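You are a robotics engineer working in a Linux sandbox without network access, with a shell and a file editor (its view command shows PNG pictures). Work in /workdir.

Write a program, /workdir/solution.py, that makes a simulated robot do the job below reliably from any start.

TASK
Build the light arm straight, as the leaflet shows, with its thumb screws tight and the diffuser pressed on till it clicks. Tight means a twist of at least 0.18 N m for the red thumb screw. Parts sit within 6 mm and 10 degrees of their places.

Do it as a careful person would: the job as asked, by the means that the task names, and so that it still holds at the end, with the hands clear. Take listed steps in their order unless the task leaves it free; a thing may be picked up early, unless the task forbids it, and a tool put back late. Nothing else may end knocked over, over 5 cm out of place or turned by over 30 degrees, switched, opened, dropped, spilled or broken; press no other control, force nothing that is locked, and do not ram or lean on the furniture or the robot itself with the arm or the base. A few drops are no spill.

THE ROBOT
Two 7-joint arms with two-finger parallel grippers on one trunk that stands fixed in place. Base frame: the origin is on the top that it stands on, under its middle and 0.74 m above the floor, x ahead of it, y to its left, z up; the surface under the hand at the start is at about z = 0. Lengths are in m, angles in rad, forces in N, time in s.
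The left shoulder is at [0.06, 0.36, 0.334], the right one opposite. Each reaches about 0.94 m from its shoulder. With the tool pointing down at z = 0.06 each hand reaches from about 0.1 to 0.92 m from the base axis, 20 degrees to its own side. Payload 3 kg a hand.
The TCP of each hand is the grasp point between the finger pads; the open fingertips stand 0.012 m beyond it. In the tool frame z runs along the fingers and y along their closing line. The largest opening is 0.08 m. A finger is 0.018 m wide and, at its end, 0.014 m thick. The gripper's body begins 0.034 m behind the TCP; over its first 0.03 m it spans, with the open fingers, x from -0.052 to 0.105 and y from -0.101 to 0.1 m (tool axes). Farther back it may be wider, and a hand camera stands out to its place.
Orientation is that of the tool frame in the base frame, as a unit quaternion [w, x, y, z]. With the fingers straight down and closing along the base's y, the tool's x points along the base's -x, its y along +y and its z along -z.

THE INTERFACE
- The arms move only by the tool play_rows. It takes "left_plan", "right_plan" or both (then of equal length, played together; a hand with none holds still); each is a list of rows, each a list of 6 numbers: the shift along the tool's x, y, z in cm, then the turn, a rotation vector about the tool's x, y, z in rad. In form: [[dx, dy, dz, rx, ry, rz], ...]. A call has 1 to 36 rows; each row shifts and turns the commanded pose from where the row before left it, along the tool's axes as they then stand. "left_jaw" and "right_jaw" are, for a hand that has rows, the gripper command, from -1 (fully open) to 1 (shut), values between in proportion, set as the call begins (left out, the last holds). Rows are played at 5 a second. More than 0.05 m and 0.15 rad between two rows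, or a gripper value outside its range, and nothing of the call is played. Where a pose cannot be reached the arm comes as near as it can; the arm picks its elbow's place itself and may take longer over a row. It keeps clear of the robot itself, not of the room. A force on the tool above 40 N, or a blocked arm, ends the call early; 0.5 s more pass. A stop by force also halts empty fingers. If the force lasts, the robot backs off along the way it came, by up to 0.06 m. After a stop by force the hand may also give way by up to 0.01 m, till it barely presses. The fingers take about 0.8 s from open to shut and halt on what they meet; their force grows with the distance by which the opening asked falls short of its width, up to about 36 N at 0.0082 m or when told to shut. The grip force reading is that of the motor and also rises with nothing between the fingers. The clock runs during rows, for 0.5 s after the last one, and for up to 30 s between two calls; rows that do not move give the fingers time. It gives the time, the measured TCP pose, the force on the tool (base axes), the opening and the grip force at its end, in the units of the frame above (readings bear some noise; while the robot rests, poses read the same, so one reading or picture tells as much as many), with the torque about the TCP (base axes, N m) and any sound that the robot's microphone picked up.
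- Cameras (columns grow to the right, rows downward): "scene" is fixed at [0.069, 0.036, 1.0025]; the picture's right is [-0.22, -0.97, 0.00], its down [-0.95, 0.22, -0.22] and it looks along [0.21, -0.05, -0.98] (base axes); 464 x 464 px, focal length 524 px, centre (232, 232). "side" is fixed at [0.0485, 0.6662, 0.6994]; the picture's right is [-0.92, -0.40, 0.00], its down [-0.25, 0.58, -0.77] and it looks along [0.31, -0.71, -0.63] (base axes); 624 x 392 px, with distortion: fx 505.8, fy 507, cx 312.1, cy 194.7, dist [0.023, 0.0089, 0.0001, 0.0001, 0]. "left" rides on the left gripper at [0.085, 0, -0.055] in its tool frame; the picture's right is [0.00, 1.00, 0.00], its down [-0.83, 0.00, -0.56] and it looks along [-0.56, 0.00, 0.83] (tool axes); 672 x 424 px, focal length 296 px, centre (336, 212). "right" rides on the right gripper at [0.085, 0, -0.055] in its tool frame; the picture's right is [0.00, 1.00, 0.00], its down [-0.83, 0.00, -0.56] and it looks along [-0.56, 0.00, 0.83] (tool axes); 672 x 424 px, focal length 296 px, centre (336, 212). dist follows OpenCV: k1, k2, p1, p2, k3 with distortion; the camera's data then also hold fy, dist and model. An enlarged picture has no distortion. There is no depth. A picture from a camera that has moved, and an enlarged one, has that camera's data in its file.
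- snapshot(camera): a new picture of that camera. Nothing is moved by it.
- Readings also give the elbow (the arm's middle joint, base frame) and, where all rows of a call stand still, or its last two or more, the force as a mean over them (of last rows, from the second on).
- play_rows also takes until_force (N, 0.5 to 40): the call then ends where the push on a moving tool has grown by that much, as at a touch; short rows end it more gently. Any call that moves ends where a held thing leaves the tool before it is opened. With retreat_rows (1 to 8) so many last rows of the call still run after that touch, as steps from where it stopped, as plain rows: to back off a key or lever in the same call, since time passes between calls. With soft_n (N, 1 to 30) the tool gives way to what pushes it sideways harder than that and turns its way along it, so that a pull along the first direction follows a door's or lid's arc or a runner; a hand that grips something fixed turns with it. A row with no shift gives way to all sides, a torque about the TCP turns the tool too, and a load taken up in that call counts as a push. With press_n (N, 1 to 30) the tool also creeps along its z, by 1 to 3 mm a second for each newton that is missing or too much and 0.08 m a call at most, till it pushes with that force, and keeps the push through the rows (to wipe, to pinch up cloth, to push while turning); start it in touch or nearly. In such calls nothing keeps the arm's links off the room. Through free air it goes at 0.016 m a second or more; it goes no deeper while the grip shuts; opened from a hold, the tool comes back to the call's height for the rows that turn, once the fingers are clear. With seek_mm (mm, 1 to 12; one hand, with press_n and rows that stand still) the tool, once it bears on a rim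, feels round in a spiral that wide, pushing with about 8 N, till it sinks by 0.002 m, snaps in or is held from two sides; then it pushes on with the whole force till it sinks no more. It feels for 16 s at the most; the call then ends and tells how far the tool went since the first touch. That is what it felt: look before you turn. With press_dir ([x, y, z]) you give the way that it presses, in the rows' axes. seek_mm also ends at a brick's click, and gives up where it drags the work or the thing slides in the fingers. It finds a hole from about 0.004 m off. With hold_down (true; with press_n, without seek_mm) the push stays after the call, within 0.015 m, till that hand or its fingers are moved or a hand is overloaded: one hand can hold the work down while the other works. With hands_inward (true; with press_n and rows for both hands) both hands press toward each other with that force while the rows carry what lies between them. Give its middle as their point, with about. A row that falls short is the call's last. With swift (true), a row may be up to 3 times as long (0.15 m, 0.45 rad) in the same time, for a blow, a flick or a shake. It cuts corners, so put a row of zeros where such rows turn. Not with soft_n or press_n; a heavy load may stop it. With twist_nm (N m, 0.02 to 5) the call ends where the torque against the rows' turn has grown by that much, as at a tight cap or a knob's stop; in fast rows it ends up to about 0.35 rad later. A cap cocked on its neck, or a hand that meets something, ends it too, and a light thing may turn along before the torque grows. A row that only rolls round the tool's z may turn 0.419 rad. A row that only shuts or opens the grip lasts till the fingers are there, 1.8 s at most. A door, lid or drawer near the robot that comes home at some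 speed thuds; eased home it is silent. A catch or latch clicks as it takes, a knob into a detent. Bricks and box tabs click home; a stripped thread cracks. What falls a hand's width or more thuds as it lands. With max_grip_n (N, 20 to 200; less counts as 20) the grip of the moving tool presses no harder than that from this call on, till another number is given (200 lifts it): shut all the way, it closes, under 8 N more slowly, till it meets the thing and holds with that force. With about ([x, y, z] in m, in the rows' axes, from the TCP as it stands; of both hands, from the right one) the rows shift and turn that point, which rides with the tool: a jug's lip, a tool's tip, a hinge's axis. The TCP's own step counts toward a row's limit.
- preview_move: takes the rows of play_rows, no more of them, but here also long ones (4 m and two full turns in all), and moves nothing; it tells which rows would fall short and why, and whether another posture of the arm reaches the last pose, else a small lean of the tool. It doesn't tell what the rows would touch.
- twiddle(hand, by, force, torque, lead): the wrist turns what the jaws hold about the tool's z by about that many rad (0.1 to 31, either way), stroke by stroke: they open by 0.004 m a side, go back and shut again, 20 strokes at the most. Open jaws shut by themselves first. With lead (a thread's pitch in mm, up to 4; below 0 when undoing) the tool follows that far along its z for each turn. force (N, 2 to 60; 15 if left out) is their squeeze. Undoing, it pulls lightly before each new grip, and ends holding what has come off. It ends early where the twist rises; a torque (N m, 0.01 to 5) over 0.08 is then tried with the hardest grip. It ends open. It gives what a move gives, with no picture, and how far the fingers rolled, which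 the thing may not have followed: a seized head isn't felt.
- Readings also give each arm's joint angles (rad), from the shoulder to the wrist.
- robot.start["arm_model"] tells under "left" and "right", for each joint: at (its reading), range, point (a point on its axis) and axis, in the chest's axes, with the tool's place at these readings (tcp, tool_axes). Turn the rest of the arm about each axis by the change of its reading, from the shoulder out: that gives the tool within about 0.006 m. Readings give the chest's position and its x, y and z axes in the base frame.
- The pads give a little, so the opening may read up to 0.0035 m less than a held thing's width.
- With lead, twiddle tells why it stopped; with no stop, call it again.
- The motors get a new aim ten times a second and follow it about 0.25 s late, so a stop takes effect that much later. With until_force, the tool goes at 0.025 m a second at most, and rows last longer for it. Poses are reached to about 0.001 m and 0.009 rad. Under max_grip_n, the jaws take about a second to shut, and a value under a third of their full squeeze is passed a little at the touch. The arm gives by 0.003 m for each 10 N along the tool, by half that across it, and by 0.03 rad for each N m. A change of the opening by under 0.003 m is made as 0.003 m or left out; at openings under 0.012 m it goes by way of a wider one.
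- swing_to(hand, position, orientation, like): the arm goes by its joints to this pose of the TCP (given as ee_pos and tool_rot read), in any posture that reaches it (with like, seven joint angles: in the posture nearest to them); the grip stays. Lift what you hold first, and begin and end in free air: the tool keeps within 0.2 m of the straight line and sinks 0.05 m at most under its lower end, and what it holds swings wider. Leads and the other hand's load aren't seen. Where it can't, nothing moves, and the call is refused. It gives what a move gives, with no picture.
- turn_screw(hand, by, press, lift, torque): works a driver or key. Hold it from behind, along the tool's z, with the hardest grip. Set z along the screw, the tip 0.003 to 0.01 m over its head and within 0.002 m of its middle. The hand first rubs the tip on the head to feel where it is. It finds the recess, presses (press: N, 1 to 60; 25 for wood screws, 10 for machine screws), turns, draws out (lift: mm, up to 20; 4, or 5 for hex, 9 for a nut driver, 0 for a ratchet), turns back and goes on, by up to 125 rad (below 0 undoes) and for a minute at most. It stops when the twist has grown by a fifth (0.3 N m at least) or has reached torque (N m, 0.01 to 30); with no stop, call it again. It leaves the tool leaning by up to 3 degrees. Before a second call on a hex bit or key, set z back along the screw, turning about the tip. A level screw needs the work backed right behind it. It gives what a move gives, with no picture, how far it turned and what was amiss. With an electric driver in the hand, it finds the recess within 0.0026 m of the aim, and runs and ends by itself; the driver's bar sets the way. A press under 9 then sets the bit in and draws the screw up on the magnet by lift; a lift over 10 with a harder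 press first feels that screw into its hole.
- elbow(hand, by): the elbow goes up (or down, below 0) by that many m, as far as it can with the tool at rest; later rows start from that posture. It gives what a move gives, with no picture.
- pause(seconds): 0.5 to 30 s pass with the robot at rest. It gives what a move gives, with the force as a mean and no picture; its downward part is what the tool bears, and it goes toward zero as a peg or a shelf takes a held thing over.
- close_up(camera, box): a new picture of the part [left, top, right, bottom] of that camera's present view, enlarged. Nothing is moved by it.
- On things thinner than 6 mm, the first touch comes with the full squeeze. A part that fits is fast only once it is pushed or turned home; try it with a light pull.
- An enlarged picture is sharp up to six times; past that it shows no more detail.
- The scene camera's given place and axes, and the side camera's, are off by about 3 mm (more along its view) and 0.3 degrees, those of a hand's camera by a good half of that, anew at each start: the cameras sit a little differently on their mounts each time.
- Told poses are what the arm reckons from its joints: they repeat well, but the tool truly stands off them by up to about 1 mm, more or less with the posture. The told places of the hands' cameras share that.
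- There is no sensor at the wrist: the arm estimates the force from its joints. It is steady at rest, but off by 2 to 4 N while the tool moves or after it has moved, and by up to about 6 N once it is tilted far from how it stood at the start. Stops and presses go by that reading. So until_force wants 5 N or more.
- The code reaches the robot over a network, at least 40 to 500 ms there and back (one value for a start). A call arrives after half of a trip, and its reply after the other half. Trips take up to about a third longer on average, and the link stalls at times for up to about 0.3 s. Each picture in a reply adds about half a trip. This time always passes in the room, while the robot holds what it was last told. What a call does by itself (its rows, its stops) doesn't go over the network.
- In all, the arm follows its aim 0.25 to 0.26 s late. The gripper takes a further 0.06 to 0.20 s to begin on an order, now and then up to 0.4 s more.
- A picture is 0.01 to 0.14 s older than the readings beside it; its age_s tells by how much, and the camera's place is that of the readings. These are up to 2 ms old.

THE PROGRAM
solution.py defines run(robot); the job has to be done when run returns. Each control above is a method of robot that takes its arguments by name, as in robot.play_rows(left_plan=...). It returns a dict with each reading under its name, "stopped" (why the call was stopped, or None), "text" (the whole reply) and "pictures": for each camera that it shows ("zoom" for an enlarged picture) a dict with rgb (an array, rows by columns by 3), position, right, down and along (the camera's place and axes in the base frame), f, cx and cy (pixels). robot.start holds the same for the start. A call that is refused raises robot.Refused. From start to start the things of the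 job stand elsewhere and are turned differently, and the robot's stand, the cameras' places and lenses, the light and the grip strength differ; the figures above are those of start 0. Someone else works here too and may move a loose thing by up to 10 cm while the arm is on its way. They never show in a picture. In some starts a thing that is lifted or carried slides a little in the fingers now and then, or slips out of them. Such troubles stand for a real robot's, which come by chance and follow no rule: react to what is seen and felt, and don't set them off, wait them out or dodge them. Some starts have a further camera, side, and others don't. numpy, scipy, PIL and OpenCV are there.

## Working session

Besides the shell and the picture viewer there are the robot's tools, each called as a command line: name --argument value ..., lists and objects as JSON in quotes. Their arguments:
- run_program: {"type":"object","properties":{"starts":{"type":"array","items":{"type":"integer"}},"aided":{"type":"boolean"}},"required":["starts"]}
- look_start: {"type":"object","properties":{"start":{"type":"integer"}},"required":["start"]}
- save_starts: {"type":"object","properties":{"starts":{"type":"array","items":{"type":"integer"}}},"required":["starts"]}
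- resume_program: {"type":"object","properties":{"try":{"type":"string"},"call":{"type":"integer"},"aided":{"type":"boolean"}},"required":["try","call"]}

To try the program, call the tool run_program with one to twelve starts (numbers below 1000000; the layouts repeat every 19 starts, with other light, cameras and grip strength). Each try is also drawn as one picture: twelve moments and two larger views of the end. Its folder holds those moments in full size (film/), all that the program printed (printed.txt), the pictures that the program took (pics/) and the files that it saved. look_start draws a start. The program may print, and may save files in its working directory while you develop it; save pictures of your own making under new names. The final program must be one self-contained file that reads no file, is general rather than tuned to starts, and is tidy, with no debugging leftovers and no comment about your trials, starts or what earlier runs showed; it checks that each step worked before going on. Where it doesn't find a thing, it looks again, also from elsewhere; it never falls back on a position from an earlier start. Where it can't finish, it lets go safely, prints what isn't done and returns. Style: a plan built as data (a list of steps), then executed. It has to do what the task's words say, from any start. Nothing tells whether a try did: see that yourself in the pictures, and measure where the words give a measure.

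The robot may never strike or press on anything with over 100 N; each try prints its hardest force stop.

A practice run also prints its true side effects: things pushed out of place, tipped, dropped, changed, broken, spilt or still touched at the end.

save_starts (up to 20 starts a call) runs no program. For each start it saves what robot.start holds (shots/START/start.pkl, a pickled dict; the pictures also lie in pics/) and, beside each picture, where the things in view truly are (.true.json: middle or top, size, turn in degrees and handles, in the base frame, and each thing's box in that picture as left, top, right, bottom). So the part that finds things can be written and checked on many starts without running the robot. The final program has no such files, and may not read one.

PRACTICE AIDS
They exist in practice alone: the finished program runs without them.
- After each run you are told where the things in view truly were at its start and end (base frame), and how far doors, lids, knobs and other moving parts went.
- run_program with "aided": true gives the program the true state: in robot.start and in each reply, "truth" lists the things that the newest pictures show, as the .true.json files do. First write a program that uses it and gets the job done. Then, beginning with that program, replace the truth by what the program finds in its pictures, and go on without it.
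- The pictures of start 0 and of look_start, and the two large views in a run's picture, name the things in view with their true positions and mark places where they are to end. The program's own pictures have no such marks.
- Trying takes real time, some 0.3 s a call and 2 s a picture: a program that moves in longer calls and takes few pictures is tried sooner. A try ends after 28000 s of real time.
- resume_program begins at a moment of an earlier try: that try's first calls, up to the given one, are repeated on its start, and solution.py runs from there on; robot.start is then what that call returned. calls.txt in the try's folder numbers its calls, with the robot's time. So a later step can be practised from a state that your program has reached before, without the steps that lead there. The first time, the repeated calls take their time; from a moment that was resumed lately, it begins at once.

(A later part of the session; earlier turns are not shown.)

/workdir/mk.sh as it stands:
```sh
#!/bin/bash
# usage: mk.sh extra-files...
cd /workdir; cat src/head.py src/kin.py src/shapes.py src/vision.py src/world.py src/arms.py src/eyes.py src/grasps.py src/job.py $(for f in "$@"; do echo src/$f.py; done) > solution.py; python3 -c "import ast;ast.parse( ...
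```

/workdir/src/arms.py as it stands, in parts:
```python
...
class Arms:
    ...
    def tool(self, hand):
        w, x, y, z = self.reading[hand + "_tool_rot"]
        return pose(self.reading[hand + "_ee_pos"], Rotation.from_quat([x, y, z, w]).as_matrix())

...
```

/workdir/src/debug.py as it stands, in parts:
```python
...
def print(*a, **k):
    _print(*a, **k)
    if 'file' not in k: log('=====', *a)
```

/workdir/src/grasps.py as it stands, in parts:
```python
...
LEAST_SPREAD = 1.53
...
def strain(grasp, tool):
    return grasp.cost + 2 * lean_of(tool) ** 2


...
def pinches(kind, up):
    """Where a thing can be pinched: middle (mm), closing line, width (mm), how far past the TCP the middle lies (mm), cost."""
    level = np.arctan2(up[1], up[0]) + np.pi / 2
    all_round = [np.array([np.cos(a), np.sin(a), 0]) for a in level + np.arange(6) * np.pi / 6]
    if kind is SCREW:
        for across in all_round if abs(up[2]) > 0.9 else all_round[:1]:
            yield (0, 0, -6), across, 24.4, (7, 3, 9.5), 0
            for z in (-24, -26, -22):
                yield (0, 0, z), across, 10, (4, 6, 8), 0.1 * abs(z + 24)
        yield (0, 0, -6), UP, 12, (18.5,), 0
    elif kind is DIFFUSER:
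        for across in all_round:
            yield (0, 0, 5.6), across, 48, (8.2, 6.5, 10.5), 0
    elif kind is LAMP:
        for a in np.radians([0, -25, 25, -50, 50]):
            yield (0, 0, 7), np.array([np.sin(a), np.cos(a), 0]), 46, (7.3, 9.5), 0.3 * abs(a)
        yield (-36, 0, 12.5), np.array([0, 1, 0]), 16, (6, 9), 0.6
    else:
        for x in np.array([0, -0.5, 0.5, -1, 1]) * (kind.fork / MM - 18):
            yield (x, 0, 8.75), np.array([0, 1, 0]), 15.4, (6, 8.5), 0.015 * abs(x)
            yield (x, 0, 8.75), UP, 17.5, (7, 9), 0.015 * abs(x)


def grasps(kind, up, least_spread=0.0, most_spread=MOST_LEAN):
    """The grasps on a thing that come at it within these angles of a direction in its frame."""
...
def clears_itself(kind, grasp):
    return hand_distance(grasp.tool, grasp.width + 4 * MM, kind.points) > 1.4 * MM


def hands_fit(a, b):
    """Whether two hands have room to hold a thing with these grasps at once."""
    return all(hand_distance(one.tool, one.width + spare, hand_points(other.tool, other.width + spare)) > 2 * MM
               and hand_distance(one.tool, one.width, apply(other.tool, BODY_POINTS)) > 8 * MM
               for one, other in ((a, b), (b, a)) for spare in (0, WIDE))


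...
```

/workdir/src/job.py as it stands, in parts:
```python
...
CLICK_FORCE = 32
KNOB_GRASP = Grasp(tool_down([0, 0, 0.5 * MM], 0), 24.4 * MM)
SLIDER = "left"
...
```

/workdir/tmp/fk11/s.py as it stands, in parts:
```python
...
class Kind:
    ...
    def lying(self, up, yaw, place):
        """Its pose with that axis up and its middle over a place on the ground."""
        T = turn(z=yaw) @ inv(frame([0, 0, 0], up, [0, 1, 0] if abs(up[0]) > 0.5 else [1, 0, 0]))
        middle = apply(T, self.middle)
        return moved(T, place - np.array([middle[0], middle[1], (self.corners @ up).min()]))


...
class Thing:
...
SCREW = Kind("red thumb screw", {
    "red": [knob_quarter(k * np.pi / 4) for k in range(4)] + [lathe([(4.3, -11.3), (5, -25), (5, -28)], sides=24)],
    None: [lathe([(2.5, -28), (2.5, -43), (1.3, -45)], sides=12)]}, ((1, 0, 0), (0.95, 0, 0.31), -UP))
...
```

```bash
cd /workdir; cat dev.py; cat src/debug.py; cat > t5.py <<'E'
exec(open('dev.py').read())
import time
# lying screw: which neck grasps allow a handover?
for upv in SCREW.ups[:2]:
    t=Thing(SCREW,SCREW.lying(upv,0.3,np.array([0.3,0.2,0.0])))
    up=t.T[2,:3]
    print('up',up)
    gs=sorted(grasps(SCREW,up),key=lambda g:strain(g,t.T@g.tool))
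    for g in gs[:60]:
        lean=np.arccos(np.clip(-g.tool[2,2],-1,1))
        opts=[o for o in grasps(SCREW,-g.tool[:3,2],LEAST_SPREAD,np.pi) if -o.tool[2,2]>=np.cos(0.26) and abs(o.tool[:3,1]@g.tool[:3,1])>0.95]
        ok=[o for o in opts if hands_fit(g,o) and clears_itself(SCREW,o)]
        print(np.round(g.tool[:3,3]*1000,1),np.round(g.tool[:3,2],2),np.round(g.tool[:3,0],2),'w',g.width,'cost %.2f strain %.2f'%(g.cost,strain(g,t.T@g.tool)),'lean %.2f'%lean,'clear',clears_itself(SCREW,g),len(opts),len(ok))
E
python3 t5.py
```

```text
import pickle,json,glob,os,sys,time
for f in ('head','kin','shapes','vision','world','arms','eyes','grasps','job'):
    if os.path.exists(f'/workdir/src/{f}.py'): exec(compile(open(f'/workdir/src/{f}.py').read(),f'/workdir/src/{f}.py','exec'))
np.set_printoptions(precision=4,suppress=True,linewidth=170)
def load(path):
    if path.endswith('.pkl'): return pickle.load(open(path,'rb'))
    p=json.load(open(path[:-4]+'.json')); p={k:(np.array(v) if isinstance(v,list) else v) for k,v in p.items()}
    p['rgb']=cv2.imread(path)[...,::-1].copy(); return p
def proj(pic,P):
    d=np.asarray(P,float)-pic['position']; z=d@pic['along']
    return np.stack([pic['cx']+pic['f']*(d@pic['right'])/z, pic['cy']+pic['f']*(d@pic['down'])/z],-1),z
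def tile(ims,cols,name,scale=1):
    if scale!=1: ims=[cv2.resize(i,None,fx=scale,fy=scale,interpolation=cv2.INTER_AREA) for i in ims]
    h=max(i.shape[0] for i in ims); w=max(i.shape[1] for i in ims)
    W=np.zeros((h*((len(ims)+cols-1)//cols),w*cols,3),np.uint8)
    for k,im in enumerate(ims): W[k//cols*h:k//cols*h+im.shape[0],k%cols*w:k%cols*w+im.shape[1]]=im
    cv2.imwrite(f'/workdir/tmp/{name}.png',W[...,::-1])
def wire(im,pic,solids,col=(0,255,0)):
    for s,T in solids:
        uv,z=proj(pic,apply(T,s.corners))
        if z.min()<0.005: continue
        cv2.polylines(im,[np.round((cv2.convexHull(uv.astype(np.float32))-0.5)*16).astype(np.int32)],True,col,1,cv2.LINE_AA,4)
    return im
def mkview(pic,grey=(140,145,140)): return View(pic,camera_pose(pic),grey)
def show(view,items,hiders=(),k=1,text=None):
    im=np.clip(view.rgb*145,0,255).astype(np.uint8)
    if k!=1: im=cv2.resize(im,None,fx=k,fy=k,interpolation=cv2.INTER_CUBIC)
    for kind,T in items:
        e=outline_errors(view,kind,T,in_the_way(view,kind,T,hiders),3)
        if not e: continue
        P,n,off,st=e; uv=(view.project(P)+0.5)*k-0.5
        for p,o,s in zip(uv,off,st):
            c=(255,0,255) if s<0.15 else (0,255,0) if abs(o)<1.3 else (255,255,0)
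            cv2.circle(im,tuple(np.round(p*16).astype(int)),14,c,-1,cv2.LINE_AA,4)
    if text: cv2.putText(im,text,(3,16),0,0.55,(255,255,0),1,cv2.LINE_AA)
    return im
def desc(T):
    return '%s yaw %.2f up %s'%(np.round(T[:3,3]*1000,2),np.degrees(yaw_of(T)),np.round(np.degrees(np.arcsin(np.clip(T[2,:2],-1,1))),2))
KINDS={k.name:k for k in (BLUE,GOLD,LAMP,SCREW,DIFFUSER,GRIP)}
class Rec:
    def __init__(s,run,n):
        d=pickle.load(open(f'/workdir/runs/{run}/v{n:03d}.pkl','rb')); s.d=d
        pic=dict(d['picture']); pic['rgb']=cv2.imdecode(pic['rgb'],1); s.pic=pic
        s.view=View(pic,d['camera'],d['grey']); s.name=d['name']
        w=s.world=World()
        if d['board'] is not None: w.set_board(d['board'])
        if d['leaflet'] is not None: w.leaflet=Thing(LEAFLET,d['leaflet'])
        w.built=[Thing(KINDS[k],T) for k,T in d['built']]; w.loose=[Thing(KINDS[k],T) for k,T in d['loose']]
        class R: start=d['reading']
        s.arms=Arms(R,w); s.tool=s.arms.tool(s.name) if s.name!='scene' else None


# ================================================================ development add-on (not part of the final program)
import pickle as _pk, time as _time, sys as _sys
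np.set_printoptions(precision=4, suppress=True, linewidth=170)
_LOG = open("log.txt", "w")
_N = dict(view=0, call=0)
def log(*a):
    print(*a, file=_LOG, flush=True)
def desc(T):
    return '%s yaw %.2f up %s' % (np.round(T[:3, 3] * 1000, 2), np.degrees(yaw_of(T)), np.round(T[2, :3], 3))
_call = Arms.call
def _logged_call(self, control, **k):
    t0 = _time.time()
    try:
        r = _call(self, control, **k)
    except self.robot.Refused as e:
        log('   REFUSED', control, {a: np.round(b, 3) if a in ('position', 'like') else b for a, b in k.items() if 'plan' not in a}, str(e)[:200]); raise
    h = k.get('hand') or ('left' if 'left_plan' in k else 'right')
    opt = {a: (len(b) if 'plan' in a else b) for a, b in k.items() if a not in ('position', 'orientation', 'like', 'hand')}
    log('  %6.1f %s %s %s -> %s F%s w %.4f gf %.0f' % (r['time_s'], control, h, opt, np.round(np.array(r[h + '_ee_pos']) * 1000, 1), r[h + '_contact_force'], r[h + '_gripper_width'], r[h + '_gripper_force']),
        ('q%s' % np.round(r[h + '_joint angles'], 2)) if control == 'swing_to' else '', '(%.1fs)' % (_time.time() - t0))
    known = ('hardest press', 'stops so far', 'time_s', 'left_', 'right_', 'chest', 'left joints', 'right joints')
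    for l in r['text'].split('\n'):
        if l and not l.startswith(known): log('         >>', l[:260])
    if r['stopped']: log('         stopped:', r['stopped'])
    return r
Arms.call = _logged_call
_view = Eyes.view
def _logged_view(self, camera, points=None, border=0.0):
    v = _view(self, camera, points, border)
    _N['view'] += 1; v.number = _N['view']
    w = self.world
    pic = dict(v.picture); pic['rgb'] = cv2.imencode('.png', pic['rgb'])[1]
    _pk.dump(dict(picture=pic, camera=v.camera, grey=v.grey, name=camera, error=self.error[camera],
                  reading={k: x for k, x in self.arms.reading.items() if k not in ('pictures', 'arm_model')},
                  board=w.board and w.board.T, leaflet=w.leaflet and w.leaflet.T,
                  built=[(t.kind.name, t.T) for t in w.built], loose=[(t.kind.name, t.T) for t in w.loose]), open('v%03d.pkl' % v.number, 'wb'))
    log('  view %d %s f %.0f' % (v.number, camera, v.f))
    return v
Eyes.view = _logged_view
def _wrap(cls, name, before=None, after=None):
    old = getattr(cls, name)
    def new(self, *a, **k):
        t0 = _time.process_time()
        if before: log(before(self, *a, **k))
        r = old(self, *a, **k)
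        if after: log(after(self, r, *a, **k), '[%.1fs cpu]' % (_time.process_time() - t0))
        return r
    setattr(cls, name, new)
def _vd(v):
    if not v: return 'None'
    return '%s tool %s z %s y %s lean %.0f open %.0f cost %.2f | grasp %s z %s w %.1f' % (v.hand, np.round(v.tool[:3, 3] * 1000, 1), np.round(v.tool[:3, 2], 2), np.round(v.tool[:3, 1], 2), np.degrees(lean_of(v.tool)), v.opening * 1000, v.cost, np.round(v.grasp.tool[:3, 3] * 1000, 1), np.round(v.grasp.tool[:3, 2], 2), v.grasp.width * 1000)
_last = {}
_bf = best_fit
def best_fit(view, kind, guesses, *terms):
    r = _bf(view, kind, guesses, *terms); _last.update(share=r[1], guess=guesses[0], n=len(guesses), T=r[0], terms=terms[1:], view=getattr(view, 'number', 0)); return r
def _fd(t):
    d = _last['T'] @ inv(_last['guess']); m = apply(_last['guess'], t.kind.middle)
    _pk.dump(dict(kind=t.kind.name, **_last), open('f%03d.pkl' % _N['view'], 'wb'))
    return '%s share %.2f (%d) %s moved %s %.1fdeg' % (t.kind.name, _last['share'], _last['n'], desc(t.T), np.round((apply(d, m) - m) * 1000, 2), np.degrees(gap(d, np.eye(4))[1]))
def _hd(s, h): return 'hold %s axis %s' % (np.round(s.arms.hold[h][:3, 3] * 1000, 2), np.round(s.arms.hold[h][:3, 2], 3))
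_id = World.identify
def _ident(self, view, maps, kind, uv, hiders):
    r = _id(self, view, maps, kind, uv, hiders); log('     identify', kind.name, '%.2f' % r[0], desc(r[1]) if r[1] is not None else None)
    if r[1] is not None: _pk.dump(dict(kind=kind.name, T=r[1], share=r[0]), open('f%03d.pkl' % _N['view'], 'wb'))
    return r
World.identify = _ident
_wrap(Eyes, 'refit', after=lambda s, r, h, t, *a, **k: 'REFIT %s %s' % (r, _fd(t)))
_wrap(Eyes, 'see_held', after=lambda s, r, h: 'HELD %s %s %s' % (r, _fd(s.arms.held[h]), _hd(s, h)))
_wrap(Eyes, 'see_offered', after=lambda s, r, h, t: 'OFFERED %s %s' % (r, _fd(t)))
_wrap(Eyes, 'calibrate', after=lambda s, r, h: 'CALIBRATED %s %s %s' % (h, np.round(s.error[h][:3, 3] * 1000, 2), np.round(rotvec(s.error[h][:3, :3]) * 1000, 1)))
_wrap(Eyes, 'measure_grip', after=lambda s, r, c: 'GRIP %s leaflet %s scene error %s' % (desc(s.world.built[0].T), desc(s.world.leaflet.T), desc(s.error['scene'])))
_wrap(Eyes, 'survey', before=lambda s: 'SURVEY', after=lambda s, r: 'SURVEYED ' + '; '.join('%s %s%s' % (t.kind.name.split()[1], np.round(t.middle * 1000), '*' * t.inspected) for t in s.world.loose))
_wrap(Eyes, 'inspect', before=lambda s, t: 'INSPECT %s %s' % (t.kind.name, desc(t.T)), after=lambda s, r, t: 'INSPECTED')
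_wrap(Planner, 'picking', after=lambda s, r, t, g: 'PICKING %s %s: %s' % (t.kind.name, 'goal' if g else 'aside', _vd(r)))
_wrap(Planner, 'setting_aside', after=lambda s, r, *a: 'ASIDE %s' % _vd(r))
_wrap(Planner, 'meeting', after=lambda s, r, g, a, b: 'MEETING %s %d spread %.0f %s' % (g, len(r), np.degrees(np.arccos(np.clip(a.tool[:3, 2] @ b.tool[:3, 2], -1, 1))), r and np.round(r[0][:3, 2], 2)))
_wrap(Handler, 'fetch', after=lambda s, r, t, g: 'FETCHED %s' % _vd(r))
_wrap(Builder, 'misfit', after=lambda s, r, b, p: '     misfit %.2f mm %.2f deg' % (r[0] * 1000, np.degrees(r[1])))
_print = print
def print(*a, **k):
    _print(*a, **k)
    if 'file' not in k: log('=====', *a)
up [1. 0. 0.]
[ 7. -0. -6.] [-1.  0. -0.] [-0.  0.  1.] w 0.024399999999999998 cost 0.00 strain 0.00 lean 1.57 clear False 48 0
[ 7. -0. -6.] [-1.  0. -0.] [ 0. -0. -1.] w 0.024399999999999998 cost 0.00 strain 0.00 lean 1.57 clear False 48 0
[  4.  -0. -24.] [-1.  0. -0.] [-0.  0.  1.] w 0.01 cost 0.00 strain 0.00 lean 1.57 clear True 48 0
[18.5 -0.  -6. ] [-1.  0.  0.] [-0. -1. -0.] w 0.012 cost 0.00 strain 0.00 lean 1.57 clear True 0 0
[18.5 -0.  -6. ] [-1.  0.  0.] [0. 1. 0.] w 0.012 cost 0.00 strain 0.00 lean 1.57 clear True 0 0
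[18.2  3.2 -6. ] [-0.98 -0.17  0.  ] [ 0.17 -0.98 -0.  ] w 0.012 cost 0.00 strain 0.06 lean 1.57 clear True 0 0
[18.2  3.2 -6. ] [-0.98 -0.17  0.  ] [-0.17  0.98  0.  ] w 0.012 cost 0.00 strain 0.06 lean 1.57 clear True 0 0
[ 6.9 -0.  -4.8] [-0.98  0.   -0.17] [-0.17  0.    0.98] w 0.024399999999999998 cost 0.00 strain 0.06 lean 1.40 clear False 24 0
[ 6.9 -0.  -4.8] [-0.98  0.   -0.17] [ 0.17 -0.   -0.98] w 0.024399999999999998 cost 0.00 strain 0.06 lean 1.40 clear False 24 0
[ 6.9 -0.  -7.2] [-0.98  0.    0.17] [ 0.17 -0.    0.98] w 0.024399999999999998 cost 0.00 strain 0.06 lean 1.75 clear False 72 0
[ 6.9 -0.  -7.2] [-0.98  0.    0.17] [-0.17  0.   -0.98] w 0.024399999999999998 cost 0.00 strain 0.06 lean 1.75 clear False 72 0
[  3.9  -0.  -23.3] [-0.98  0.   -0.17] [-0.17  0.    0.98] w 0.01 cost 0.00 strain 0.06 lean 1.40 clear True 24 0
[  3.9  -0.  -24.7] [-0.98  0.    0.17] [ 0.17 -0.    0.98] w 0.01 cost 0.00 strain 0.06 lean 1.75 clear True 72 0
[18.2 -3.2 -6. ] [-0.98  0.17  0.  ] [-0.17 -0.98 -0.  ] w 0.012 cost 0.00 strain 0.06 lean 1.57 clear True 0 0
[18.2 -3.2 -6. ] [-0.98  0.17  0.  ] [0.17 0.98 0.  ] w 0.012 cost 0.00 strain 0.06 lean 1.57 clear True 0 0
[ 3. -0. -6.] [-1.  0. -0.] [-0.  0.  1.] w 0.024399999999999998 cost 0.15 strain 0.15 lean 1.57 clear False 48 0
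[ 3. -0. -6.] [-1.  0. -0.] [ 0. -0. -1.] w 0.024399999999999998 cost 0.15 strain 0.15 lean 1.57 clear False 48 0
[  6.  -0. -24.] [-1.  0. -0.] [-0.  0.  1.] w 0.01 cost 0.15 strain 0.15 lean 1.57 clear True 48 0
[  4.  -0. -26.] [-1.  0. -0.] [-0.  0.  1.] w 0.01 cost 0.20 strain 0.20 lean 1.57 clear True 48 0
[  4.  -0. -22.] [-1.  0. -0.] [-0.  0.  1.] w 0.01 cost 0.20 strain 0.20 lean 1.57 clear True 48 0
[ 3.  -0.  -5.5] [-0.98  0.   -0.17] [-0.17  0.    0.98] w 0.024399999999999998 cost 0.15 strain 0.21 lean 1.40 clear False 24 0
[ 3.  -0.  -5.5] [-0.98  0.   -0.17] [ 0.17 -0.   -0.98] w 0.024399999999999998 cost 0.15 strain 0.21 lean 1.40 clear False 24 0
[ 3.  -0.  -6.5] [-0.98  0.    0.17] [ 0.17 -0.    0.98] w 0.024399999999999998 cost 0.15 strain 0.21 lean 1.75 clear False 72 0
[ 3.  -0.  -6.5] [-0.98  0.    0.17] [-0.17  0.   -0.98] w 0.024399999999999998 cost 0.15 strain 0.21 lean 1.75 clear False 72 0
[  5.9  -0.  -23. ] [-0.98  0.   -0.17] [-0.17  0.    0.98] w 0.01 cost 0.15 strain 0.21 lean 1.40 clear True 24 0
[  5.9  -0.  -25. ] [-0.98  0.    0.17] [ 0.17 -0.    0.98] w 0.01 cost 0.15 strain 0.21 lean 1.75 clear True 72 0
[17.4  6.3 -6. ] [-0.94 -0.34  0.  ] [ 0.34 -0.94 -0.  ] w 0.012 cost 0.00 strain 0.24 lean 1.57 clear True 0 0
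[17.4  6.3 -6. ] [-0.94 -0.34  0.  ] [-0.34  0.94  0.  ] w 0.012 cost 0.00 strain 0.24 lean 1.57 clear True 0 0
[ 6.6 -0.  -8.4] [-0.94  0.    0.34] [ 0.34 -0.    0.94] w 0.024399999999999998 cost 0.00 strain 0.24 lean 1.92 clear False 72 0
[ 6.6 -0.  -8.4] [-0.94  0.    0.34] [-0.34  0.   -0.94] w 0.024399999999999998 cost 0.00 strain 0.24 lean 1.92 clear False 72 0
[  3.8  -0.  -25.4] [-0.94  0.    0.34] [ 0.34 -0.    0.94] w 0.01 cost 0.00 strain 0.24 lean 1.92 clear True 72 0
[ 6.6 -0.  -3.6] [-0.94  0.   -0.34] [-0.34  0.    0.94] w 0.024399999999999998 cost 0.00 strain 0.24 lean 1.22 clear False 0 0
[ 6.6 -0.  -3.6] [-0.94  0.   -0.34] [ 0.34 -0.   -0.94] w 0.024399999999999998 cost 0.00 strain 0.24 lean 1.22 clear False 0 0
[  3.8  -0.  -22.6] [-0.94  0.   -0.34] [-0.34  0.    0.94] w 0.01 cost 0.00 strain 0.24 lean 1.22 clear False 0 0
[17.4 -6.3 -6. ] [-0.94  0.34  0.  ] [-0.34 -0.94 -0.  ] w 0.012 cost 0.00 strain 0.24 lean 1.57 clear True 0 0
[17.4 -6.3 -6. ] [-0.94  0.34  0.  ] [0.34 0.94 0.  ] w 0.012 cost 0.00 strain 0.24 lean 1.57 clear True 0 0
[  3.9  -0.  -25.3] [-0.98  0.   -0.17] [-0.17  0.    0.98] w 0.01 cost 0.20 strain 0.26 lean 1.40 clear True 24 0
[  3.9  -0.  -26.7] [-0.98  0.    0.17] [ 0.17 -0.    0.98] w 0.01 cost 0.20 strain 0.26 lean 1.75 clear True 72 0
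[  3.9  -0.  -21.3] [-0.98  0.   -0.17] [-0.17  0.    0.98] w 0.01 cost 0.20 strain 0.26 lean 1.40 clear False 24 0
[  3.9  -0.  -22.7] [-0.98  0.    0.17] [ 0.17 -0.    0.98] w 0.01 cost 0.20 strain 0.26 lean 1.75 clear False 72 0
[ 9.5 -0.  -6. ] [-1.  0. -0.] [-0.  0.  1.] w 0.024399999999999998 cost 0.30 strain 0.30 lean 1.57 clear False 48 0
[ 9.5 -0.  -6. ] [-1.  0. -0.] [ 0. -0. -1.] w 0.024399999999999998 cost 0.30 strain 0.30 lean 1.57 clear False 48 0
[  8.  -0. -24.] [-1.  0. -0.] [-0.  0.  1.] w 0.01 cost 0.30 strain 0.30 lean 1.57 clear True 48 0
[  6.  -0. -26.] [-1.  0. -0.] [-0.  0.  1.] w 0.01 cost 0.35 strain 0.35 lean 1.57 clear True 48 0
[  6.  -0. -22.] [-1.  0. -0.] [-0.  0.  1.] w 0.01 cost 0.35 strain 0.35 lean 1.57 clear True 48 0
[ 9.4 -0.  -4.4] [-0.98  0.   -0.17] [-0.17  0.    0.98] w 0.024399999999999998 cost 0.30 strain 0.36 lean 1.40 clear False 24 0
[ 9.4 -0.  -4.4] [-0.98  0.   -0.17] [ 0.17 -0.   -0.98] w 0.024399999999999998 cost 0.30 strain 0.36 lean 1.40 clear False 24 0
[ 9.4 -0.  -7.6] [-0.98  0.    0.17] [ 0.17 -0.    0.98] w 0.024399999999999998 cost 0.30 strain 0.36 lean 1.75 clear False 72 0
[ 9.4 -0.  -7.6] [-0.98  0.    0.17] [-0.17  0.   -0.98] w 0.024399999999999998 cost 0.30 strain 0.36 lean 1.75 clear False 72 0
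[  7.9  -0.  -22.6] [-0.98  0.   -0.17] [-0.17  0.    0.98] w 0.01 cost 0.30 strain 0.36 lean 1.40 clear True 24 0
[  7.9  -0.  -25.4] [-0.98  0.    0.17] [ 0.17 -0.    0.98] w 0.01 cost 0.30 strain 0.36 lean 1.75 clear True 72 0
[ 2.8 -0.  -7. ] [-0.94  0.    0.34] [ 0.34 -0.    0.94] w 0.024399999999999998 cost 0.15 strain 0.39 lean 1.92 clear False 72 0
[ 2.8 -0.  -7. ] [-0.94  0.    0.34] [-0.34  0.   -0.94] w 0.024399999999999998 cost 0.15 strain 0.39 lean 1.92 clear False 72 0
[  5.6  -0.  -26.1] [-0.94  0.    0.34] [ 0.34 -0.    0.94] w 0.01 cost 0.15 strain 0.39 lean 1.92 clear True 72 0
[ 2.8 -0.  -5. ] [-0.94  0.   -0.34] [-0.34  0.    0.94] w 0.024399999999999998 cost 0.15 strain 0.39 lean 1.22 clear False 0 0
[ 2.8 -0.  -5. ] [-0.94  0.   -0.34] [ 0.34 -0.   -0.94] w 0.024399999999999998 cost 0.15 strain 0.39 lean 1.22 clear False 0 0
[  5.6  -0.  -21.9] [-0.94  0.   -0.34] [-0.34  0.    0.94] w 0.01 cost 0.15 strain 0.39 lean 1.22 clear False 0 0
[  5.9  -0.  -25. ] [-0.98  0.   -0.17] [-0.17  0.    0.98] w 0.01 cost 0.35 strain 0.41 lean 1.40 clear True 24 0
[  5.9  -0.  -27. ] [-0.98  0.    0.17] [ 0.17 -0.    0.98] w 0.01 cost 0.35 strain 0.41 lean 1.75 clear True 72 0
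[  5.9  -0.  -21. ] [-0.98  0.   -0.17] [-0.17  0.    0.98] w 0.01 cost 0.35 strain 0.41 lean 1.40 clear False 24 0
up [0.9507 0.     0.3102]
[ 6.6 -0.  -3.6] [-0.94  0.   -0.34] [-0.34  0.    0.94] w 0.024399999999999998 cost 0.00 strain 0.00 lean 1.22 clear False 0 0
[ 6.6 -0.  -3.6] [-0.94  0.   -0.34] [ 0.34 -0.   -0.94] w 0.024399999999999998 cost 0.00 strain 0.00 lean 1.22 clear False 0 0
[  3.8  -0.  -22.6] [-0.94  0.   -0.34] [-0.34  0.    0.94] w 0.01 cost 0.00 strain 0.00 lean 1.22 clear False 0 0
[ 6.9 -0.  -4.8] [-0.98  0.   -0.17] [-0.17  0.    0.98] w 0.024399999999999998 cost 0.00 strain 0.04 lean 1.40 clear False 24 0
[ 6.9 -0.  -4.8] [-0.98  0.   -0.17] [ 0.17 -0.   -0.98] w 0.024399999999999998 cost 0.00 strain 0.04 lean 1.40 clear False 24 0
[  3.9  -0.  -23.3] [-0.98  0.   -0.17] [-0.17  0.    0.98] w 0.01 cost 0.00 strain 0.04 lean 1.40 clear True 24 0
[ 6.1 -0.  -2.5] [-0.87  0.   -0.5 ] [-0.5   0.    0.87] w 0.024399999999999998 cost 0.00 strain 0.09 lean 1.05 clear False 0 0
[ 6.1 -0.  -2.5] [-0.87  0.   -0.5 ] [ 0.5  -0.   -0.87] w 0.024399999999999998 cost 0.00 strain 0.09 lean 1.05 clear False 0 0
[  3.5  -0.  -22. ] [-0.87  0.   -0.5 ] [-0.5   0.    0.87] w 0.01 cost 0.00 strain 0.09 lean 1.05 clear False 0 0
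[ 2.8 -0.  -5. ] [-0.94  0.   -0.34] [-0.34  0.    0.94] w 0.024399999999999998 cost 0.15 strain 0.15 lean 1.22 clear False 0 0
[ 2.8 -0.  -5. ] [-0.94  0.   -0.34] [ 0.34 -0.   -0.94] w 0.024399999999999998 cost 0.15 strain 0.15 lean 1.22 clear False 0 0
[  5.6  -0.  -21.9] [-0.94  0.   -0.34] [-0.34  0.    0.94] w 0.01 cost 0.15 strain 0.15 lean 1.22 clear False 0 0
[ 3.  -0.  -5.5] [-0.98  0.   -0.17] [-0.17  0.    0.98] w 0.024399999999999998 cost 0.15 strain 0.19 lean 1.40 clear False 24 0
[ 3.  -0.  -5.5] [-0.98  0.   -0.17] [ 0.17 -0.   -0.98] w 0.024399999999999998 cost 0.15 strain 0.19 lean 1.40 clear False 24 0
[  5.9  -0.  -23. ] [-0.98  0.   -0.17] [-0.17  0.    0.98] w 0.01 cost 0.15 strain 0.19 lean 1.40 clear True 24 0
[ 7. -0. -6.] [-1.  0. -0.] [-0.  0.  1.] w 0.024399999999999998 cost 0.00 strain 0.20 lean 1.57 clear False 48 0
[ 7. -0. -6.] [-1.  0. -0.] [ 0. -0. -1.] w 0.024399999999999998 cost 0.00 strain 0.20 lean 1.57 clear False 48 0
[  4.  -0. -24.] [-1.  0. -0.] [-0.  0.  1.] w 0.01 cost 0.00 strain 0.20 lean 1.57 clear True 48 0
[18.5 -0.  -6. ] [-1.  0.  0.] [-0. -1. -0.] w 0.012 cost 0.00 strain 0.20 lean 1.57 clear True 0 0
[18.5 -0.  -6. ] [-1.  0.  0.] [0. 1. 0.] w 0.012 cost 0.00 strain 0.20 lean 1.57 clear True 0 0
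[  3.8  -0.  -24.6] [-0.94  0.   -0.34] [-0.34  0.    0.94] w 0.01 cost 0.20 strain 0.20 lean 1.22 clear True 0 0
[  3.8  -0.  -20.6] [-0.94  0.   -0.34] [-0.34  0.    0.94] w 0.01 cost 0.20 strain 0.20 lean 1.22 clear False 0 0
[ 2.6 -0.  -4.5] [-0.87  0.   -0.5 ] [-0.5   0.    0.87] w 0.024399999999999998 cost 0.15 strain 0.24 lean 1.05 clear False 0 0
[ 2.6 -0.  -4.5] [-0.87  0.   -0.5 ] [ 0.5  -0.   -0.87] w 0.024399999999999998 cost 0.15 strain 0.24 lean 1.05 clear False 0 0
[  5.2  -0.  -21. ] [-0.87  0.   -0.5 ] [-0.5   0.    0.87] w 0.01 cost 0.15 strain 0.24 lean 1.05 clear False 0 0
[  3.9  -0.  -25.3] [-0.98  0.   -0.17] [-0.17  0.    0.98] w 0.01 cost 0.20 strain 0.24 lean 1.40 clear True 24 0
[  3.9  -0.  -21.3] [-0.98  0.   -0.17] [-0.17  0.    0.98] w 0.01 cost 0.20 strain 0.24 lean 1.40 clear False 24 0
[18.2  3.2 -6. ] [-0.98 -0.17  0.  ] [ 0.17 -0.98 -0.  ] w 0.012 cost 0.00 strain 0.26 lean 1.57 clear True 0 0
[18.2  3.2 -6. ] [-0.98 -0.17  0.  ] [-0.17  0.98  0.  ] w 0.012 cost 0.00 strain 0.26 lean 1.57 clear True 0 0
[18.2 -3.2 -6. ] [-0.98  0.17  0.  ] [-0.17 -0.98 -0.  ] w 0.012 cost 0.00 strain 0.26 lean 1.57 clear True 0 0
[18.2 -3.2 -6. ] [-0.98  0.17  0.  ] [0.17 0.98 0.  ] w 0.012 cost 0.00 strain 0.26 lean 1.57 clear True 0 0
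[  3.5  -0.  -24. ] [-0.87  0.   -0.5 ] [-0.5   0.    0.87] w 0.01 cost 0.20 strain 0.29 lean 1.05 clear True 0 0
[  3.5  -0.  -20. ] [-0.87  0.   -0.5 ] [-0.5   0.    0.87] w 0.01 cost 0.20 strain 0.29 lean 1.05 clear False 0 0
[ 5.4 -0.  -1.5] [-0.77  0.   -0.64] [-0.64  0.    0.77] w 0.024399999999999998 cost 0.00 strain 0.29 lean 0.87 clear False 0 0
[ 5.4 -0.  -1.5] [-0.77  0.   -0.64] [ 0.64 -0.   -0.77] w 0.024399999999999998 cost 0.00 strain 0.29 lean 0.87 clear False 0 0
[  3.1  -0.  -21.4] [-0.77  0.   -0.64] [-0.64  0.    0.77] w 0.01 cost 0.00 strain 0.29 lean 0.87 clear False 0 0
[ 8.9 -0.  -2.8] [-0.94  0.   -0.34] [-0.34  0.    0.94] w 0.024399999999999998 cost 0.30 strain 0.30 lean 1.22 clear False 0 0
[ 8.9 -0.  -2.8] [-0.94  0.   -0.34] [ 0.34 -0.   -0.94] w 0.024399999999999998 cost 0.30 strain 0.30 lean 1.22 clear False 0 0
[  7.5  -0.  -21.3] [-0.94  0.   -0.34] [-0.34  0.    0.94] w 0.01 cost 0.30 strain 0.30 lean 1.22 clear False 0 0
[ 9.4 -0.  -4.4] [-0.98  0.   -0.17] [-0.17  0.    0.98] w 0.024399999999999998 cost 0.30 strain 0.34 lean 1.40 clear False 24 0
[ 9.4 -0.  -4.4] [-0.98  0.   -0.17] [ 0.17 -0.   -0.98] w 0.024399999999999998 cost 0.30 strain 0.34 lean 1.40 clear False 24 0
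[  7.9  -0.  -22.6] [-0.98  0.   -0.17] [-0.17  0.    0.98] w 0.01 cost 0.30 strain 0.34 lean 1.40 clear True 24 0
[ 3. -0. -6.] [-1.  0. -0.] [-0.  0.  1.] w 0.024399999999999998 cost 0.15 strain 0.35 lean 1.57 clear False 48 0
[ 3. -0. -6.] [-1.  0. -0.] [ 0. -0. -1.] w 0.024399999999999998 cost 0.15 strain 0.35 lean 1.57 clear False 48 0
[  6.  -0. -24.] [-1.  0. -0.] [-0.  0.  1.] w 0.01 cost 0.15 strain 0.35 lean 1.57 clear True 48 0
[  5.6  -0.  -23.9] [-0.94  0.   -0.34] [-0.34  0.    0.94] w 0.01 cost 0.35 strain 0.35 lean 1.22 clear True 0 0
[  5.6  -0.  -19.9] [-0.94  0.   -0.34] [-0.34  0.    0.94] w 0.01 cost 0.35 strain 0.35 lean 1.22 clear False 0 0
[ 8.2 -0.  -1.2] [-0.87  0.   -0.5 ] [-0.5   0.    0.87] w 0.024399999999999998 cost 0.30 strain 0.39 lean 1.05 clear False 0 0
[ 8.2 -0.  -1.2] [-0.87  0.   -0.5 ] [ 0.5  -0.   -0.87] w 0.024399999999999998 cost 0.30 strain 0.39 lean 1.05 clear False 0 0
[  6.9  -0.  -20. ] [-0.87  0.   -0.5 ] [-0.5   0.    0.87] w 0.01 cost 0.30 strain 0.39 lean 1.05 clear False 0 0
[  5.9  -0.  -25. ] [-0.98  0.   -0.17] [-0.17  0.    0.98] w 0.01 cost 0.35 strain 0.39 lean 1.40 clear True 24 0
[  5.9  -0.  -21. ] [-0.98  0.   -0.17] [-0.17  0.    0.98] w 0.01 cost 0.35 strain 0.39 lean 1.40 clear False 24 0
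[  4.  -0. -26.] [-1.  0. -0.] [-0.  0.  1.] w 0.01 cost 0.20 strain 0.40 lean 1.57 clear True 48 0
[  4.  -0. -22.] [-1.  0. -0.] [-0.  0.  1.] w 0.01 cost 0.20 strain 0.40 lean 1.57 clear True 48 0
[17.4  6.3 -6. ] [-0.94 -0.34  0.  ] [ 0.34 -0.94  0.  ] w 0.012 cost 0.00 strain 0.43 lean 1.57 clear True 0 0
[17.4  6.3 -6. ] [-0.94 -0.34  0.  ] [-0.34  0.94 -0.  ] w 0.012 cost 0.00 strain 0.43 lean 1.57 clear True 0 0
[17.4 -6.3 -6. ] [-0.94  0.34  0.  ] [-0.34 -0.94 -0.  ] w 0.012 cost 0.00 strain 0.43 lean 1.57 clear True 0 0
[17.4 -6.3 -6. ] [-0.94  0.34  0.  ] [0.34 0.94 0.  ] w 0.012 cost 0.00 strain 0.43 lean 1.57 clear True 0 0
[  5.2  -0.  -23. ] [-0.87  0.   -0.5 ] [-0.5   0.    0.87] w 0.01 cost 0.35 strain 0.44 lean 1.05 clear False 0 0
[  5.2  -0.  -19. ] [-0.87  0.   -0.5 ] [-0.5   0.    0.87] w 0.01 cost 0.35 strain 0.44 lean 1.05 clear False 0 0
```

```bash
cd /workdir; sed -i 's/across, 24.4, (7, 3, 9.5)/across, 25.4, (7, 3, 9.5)/' src/grasps.py; sed -i 's/KNOB_GRASP = Grasp(tool_down(\[0, 0, 0.5 \* MM\], 0), 24.4 \* MM)/KNOB_GRASP = Grasp(tool_down([0, 0, 0.5 * MM], 0), 25.4 * MM)/' src/job.py; grep -n "25.4" src/*.py; python3 t5.py | grep -v "False" | awk '{print}' | head -50; ./mk.sh debug
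```

```text
src/grasps.py:69:            yield (0, 0, -6), across, 25.4, (7, 3, 9.5), 0
src/job.py:174:KNOB_GRASP = Grasp(tool_down([0, 0, 0.5 * MM], 0), 25.4 * MM)
up [1. 0. 0.]
[ 7. -0. -6.] [-1.  0. -0.] [-0.  0.  1.] w 0.0254 cost 0.00 strain 0.00 lean 1.57 clear True 48 0
[ 7. -0. -6.] [-1.  0. -0.] [ 0. -0. -1.] w 0.0254 cost 0.00 strain 0.00 lean 1.57 clear True 48 0
[  4.  -0. -24.] [-1.  0. -0.] [-0.  0.  1.] w 0.01 cost 0.00 strain 0.00 lean 1.57 clear True 48 2
[18.5 -0.  -6. ] [-1.  0.  0.] [-0. -1. -0.] w 0.012 cost 0.00 strain 0.00 lean 1.57 clear True 0 0
[18.5 -0.  -6. ] [-1.  0.  0.] [0. 1. 0.] w 0.012 cost 0.00 strain 0.00 lean 1.57 clear True 0 0
[18.2  3.2 -6. ] [-0.98 -0.17  0.  ] [ 0.17 -0.98 -0.  ] w 0.012 cost 0.00 strain 0.06 lean 1.57 clear True 0 0
[18.2  3.2 -6. ] [-0.98 -0.17  0.  ] [-0.17  0.98  0.  ] w 0.012 cost 0.00 strain 0.06 lean 1.57 clear True 0 0
[ 6.9 -0.  -4.8] [-0.98  0.   -0.17] [-0.17  0.    0.98] w 0.0254 cost 0.00 strain 0.06 lean 1.40 clear True 24 0
[ 6.9 -0.  -4.8] [-0.98  0.   -0.17] [ 0.17 -0.   -0.98] w 0.0254 cost 0.00 strain 0.06 lean 1.40 clear True 24 0
[ 6.9 -0.  -7.2] [-0.98  0.    0.17] [ 0.17 -0.    0.98] w 0.0254 cost 0.00 strain 0.06 lean 1.75 clear True 72 0
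[ 6.9 -0.  -7.2] [-0.98  0.    0.17] [-0.17  0.   -0.98] w 0.0254 cost 0.00 strain 0.06 lean 1.75 clear True 72 0
[  3.9  -0.  -23.3] [-0.98  0.   -0.17] [-0.17  0.    0.98] w 0.01 cost 0.00 strain 0.06 lean 1.40 clear True 24 0
[  3.9  -0.  -24.7] [-0.98  0.    0.17] [ 0.17 -0.    0.98] w 0.01 cost 0.00 strain 0.06 lean 1.75 clear True 72 4
[18.2 -3.2 -6. ] [-0.98  0.17  0.  ] [-0.17 -0.98 -0.  ] w 0.012 cost 0.00 strain 0.06 lean 1.57 clear True 0 0
[18.2 -3.2 -6. ] [-0.98  0.17  0.  ] [0.17 0.98 0.  ] w 0.012 cost 0.00 strain 0.06 lean 1.57 clear True 0 0
[ 3. -0. -6.] [-1.  0. -0.] [-0.  0.  1.] w 0.0254 cost 0.15 strain 0.15 lean 1.57 clear True 48 0
[ 3. -0. -6.] [-1.  0. -0.] [ 0. -0. -1.] w 0.0254 cost 0.15 strain 0.15 lean 1.57 clear True 48 0
[  6.  -0. -24.] [-1.  0. -0.] [-0.  0.  1.] w 0.01 cost 0.15 strain 0.15 lean 1.57 clear True 48 2
[  4.  -0. -26.] [-1.  0. -0.] [-0.  0.  1.] w 0.01 cost 0.20 strain 0.20 lean 1.57 clear True 48 2
[  4.  -0. -22.] [-1.  0. -0.] [-0.  0.  1.] w 0.01 cost 0.20 strain 0.20 lean 1.57 clear True 48 1
[ 3.  -0.  -5.5] [-0.98  0.   -0.17] [-0.17  0.    0.98] w 0.0254 cost 0.15 strain 0.21 lean 1.40 clear True 24 0
[ 3.  -0.  -5.5] [-0.98  0.   -0.17] [ 0.17 -0.   -0.98] w 0.0254 cost 0.15 strain 0.21 lean 1.40 clear True 24 0
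[ 3.  -0.  -6.5] [-0.98  0.    0.17] [ 0.17 -0.    0.98] w 0.0254 cost 0.15 strain 0.21 lean 1.75 clear True 72 0
[ 3.  -0.  -6.5] [-0.98  0.    0.17] [-0.17  0.   -0.98] w 0.0254 cost 0.15 strain 0.21 lean 1.75 clear True 72 0
[  5.9  -0.  -23. ] [-0.98  0.   -0.17] [-0.17  0.    0.98] w 0.01 cost 0.15 strain 0.21 lean 1.40 clear True 24 0
[  5.9  -0.  -25. ] [-0.98  0.    0.17] [ 0.17 -0.    0.98] w 0.01 cost 0.15 strain 0.21 lean 1.75 clear True 72 4
[17.4  6.3 -6. ] [-0.94 -0.34  0.  ] [ 0.34 -0.94 -0.  ] w 0.012 cost 0.00 strain 0.24 lean 1.57 clear True 0 0
[17.4  6.3 -6. ] [-0.94 -0.34  0.  ] [-0.34  0.94  0.  ] w 0.012 cost 0.00 strain 0.24 lean 1.57 clear True 0 0
[ 6.6 -0.  -8.4] [-0.94  0.    0.34] [ 0.34 -0.    0.94] w 0.0254 cost 0.00 strain 0.24 lean 1.92 clear True 72 0
[ 6.6 -0.  -8.4] [-0.94  0.    0.34] [-0.34  0.   -0.94] w 0.0254 cost 0.00 strain 0.24 lean 1.92 clear True 72 0
[  3.8  -0.  -25.4] [-0.94  0.    0.34] [ 0.34 -0.    0.94] w 0.01 cost 0.00 strain 0.24 lean 1.92 clear True 72 8
[ 6.6 -0.  -3.6] [-0.94  0.   -0.34] [-0.34  0.    0.94] w 0.0254 cost 0.00 strain 0.24 lean 1.22 clear True 0 0
[ 6.6 -0.  -3.6] [-0.94  0.   -0.34] [ 0.34 -0.   -0.94] w 0.0254 cost 0.00 strain 0.24 lean 1.22 clear True 0 0
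[17.4 -6.3 -6. ] [-0.94  0.34  0.  ] [-0.34 -0.94 -0.  ] w 0.012 cost 0.00 strain 0.24 lean 1.57 clear True 0 0
[17.4 -6.3 -6. ] [-0.94  0.34  0.  ] [0.34 0.94 0.  ] w 0.012 cost 0.00 strain 0.24 lean 1.57 clear True 0 0
[  3.9  -0.  -25.3] [-0.98  0.   -0.17] [-0.17  0.    0.98] w 0.01 cost 0.20 strain 0.26 lean 1.40 clear True 24 0
[  3.9  -0.  -26.7] [-0.98  0.    0.17] [ 0.17 -0.    0.98] w 0.01 cost 0.20 strain 0.26 lean 1.75 clear True 72 4
[ 9.5 -0.  -6. ] [-1.  0. -0.] [-0.  0.  1.] w 0.0254 cost 0.30 strain 0.30 lean 1.57 clear True 48 0
[ 9.5 -0.  -6. ] [-1.  0. -0.] [ 0. -0. -1.] w 0.0254 cost 0.30 strain 0.30 lean 1.57 clear True 48 0
[  8.  -0. -24.] [-1.  0. -0.] [-0.  0.  1.] w 0.01 cost 0.30 strain 0.30 lean 1.57 clear True 48 2
[  6.  -0. -26.] [-1.  0. -0.] [-0.  0.  1.] w 0.01 cost 0.35 strain 0.35 lean 1.57 clear True 48 2
[  6.  -0. -22.] [-1.  0. -0.] [-0.  0.  1.] w 0.01 cost 0.35 strain 0.35 lean 1.57 clear True 48 1
[ 9.4 -0.  -4.4] [-0.98  0.   -0.17] [-0.17  0.    0.98] w 0.0254 cost 0.30 strain 0.36 lean 1.40 clear True 24 0
[ 9.4 -0.  -4.4] [-0.98  0.   -0.17] [ 0.17 -0.   -0.98] w 0.0254 cost 0.30 strain 0.36 lean 1.40 clear True 24 0
[ 9.4 -0.  -7.6] [-0.98  0.    0.17] [ 0.17 -0.    0.98] w 0.0254 cost 0.30 strain 0.36 lean 1.75 clear True 72 0
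[ 9.4 -0.  -7.6] [-0.98  0.    0.17] [-0.17  0.   -0.98] w 0.0254 cost 0.30 strain 0.36 lean 1.75 clear True 72 0
[  7.9  -0.  -22.6] [-0.98  0.   -0.17] [-0.17  0.    0.98] w 0.01 cost 0.30 strain 0.36 lean 1.40 clear True 24 0
[  7.9  -0.  -25.4] [-0.98  0.    0.17] [ 0.17 -0.    0.98] w 0.01 cost 0.30 strain 0.36 lean 1.75 clear True 72 4
[ 2.8 -0.  -7. ] [-0.94  0.    0.34] [ 0.34 -0.    0.94] w 0.0254 cost 0.15 strain 0.39 lean 1.92 clear True 72 0
1982 solution.py
```

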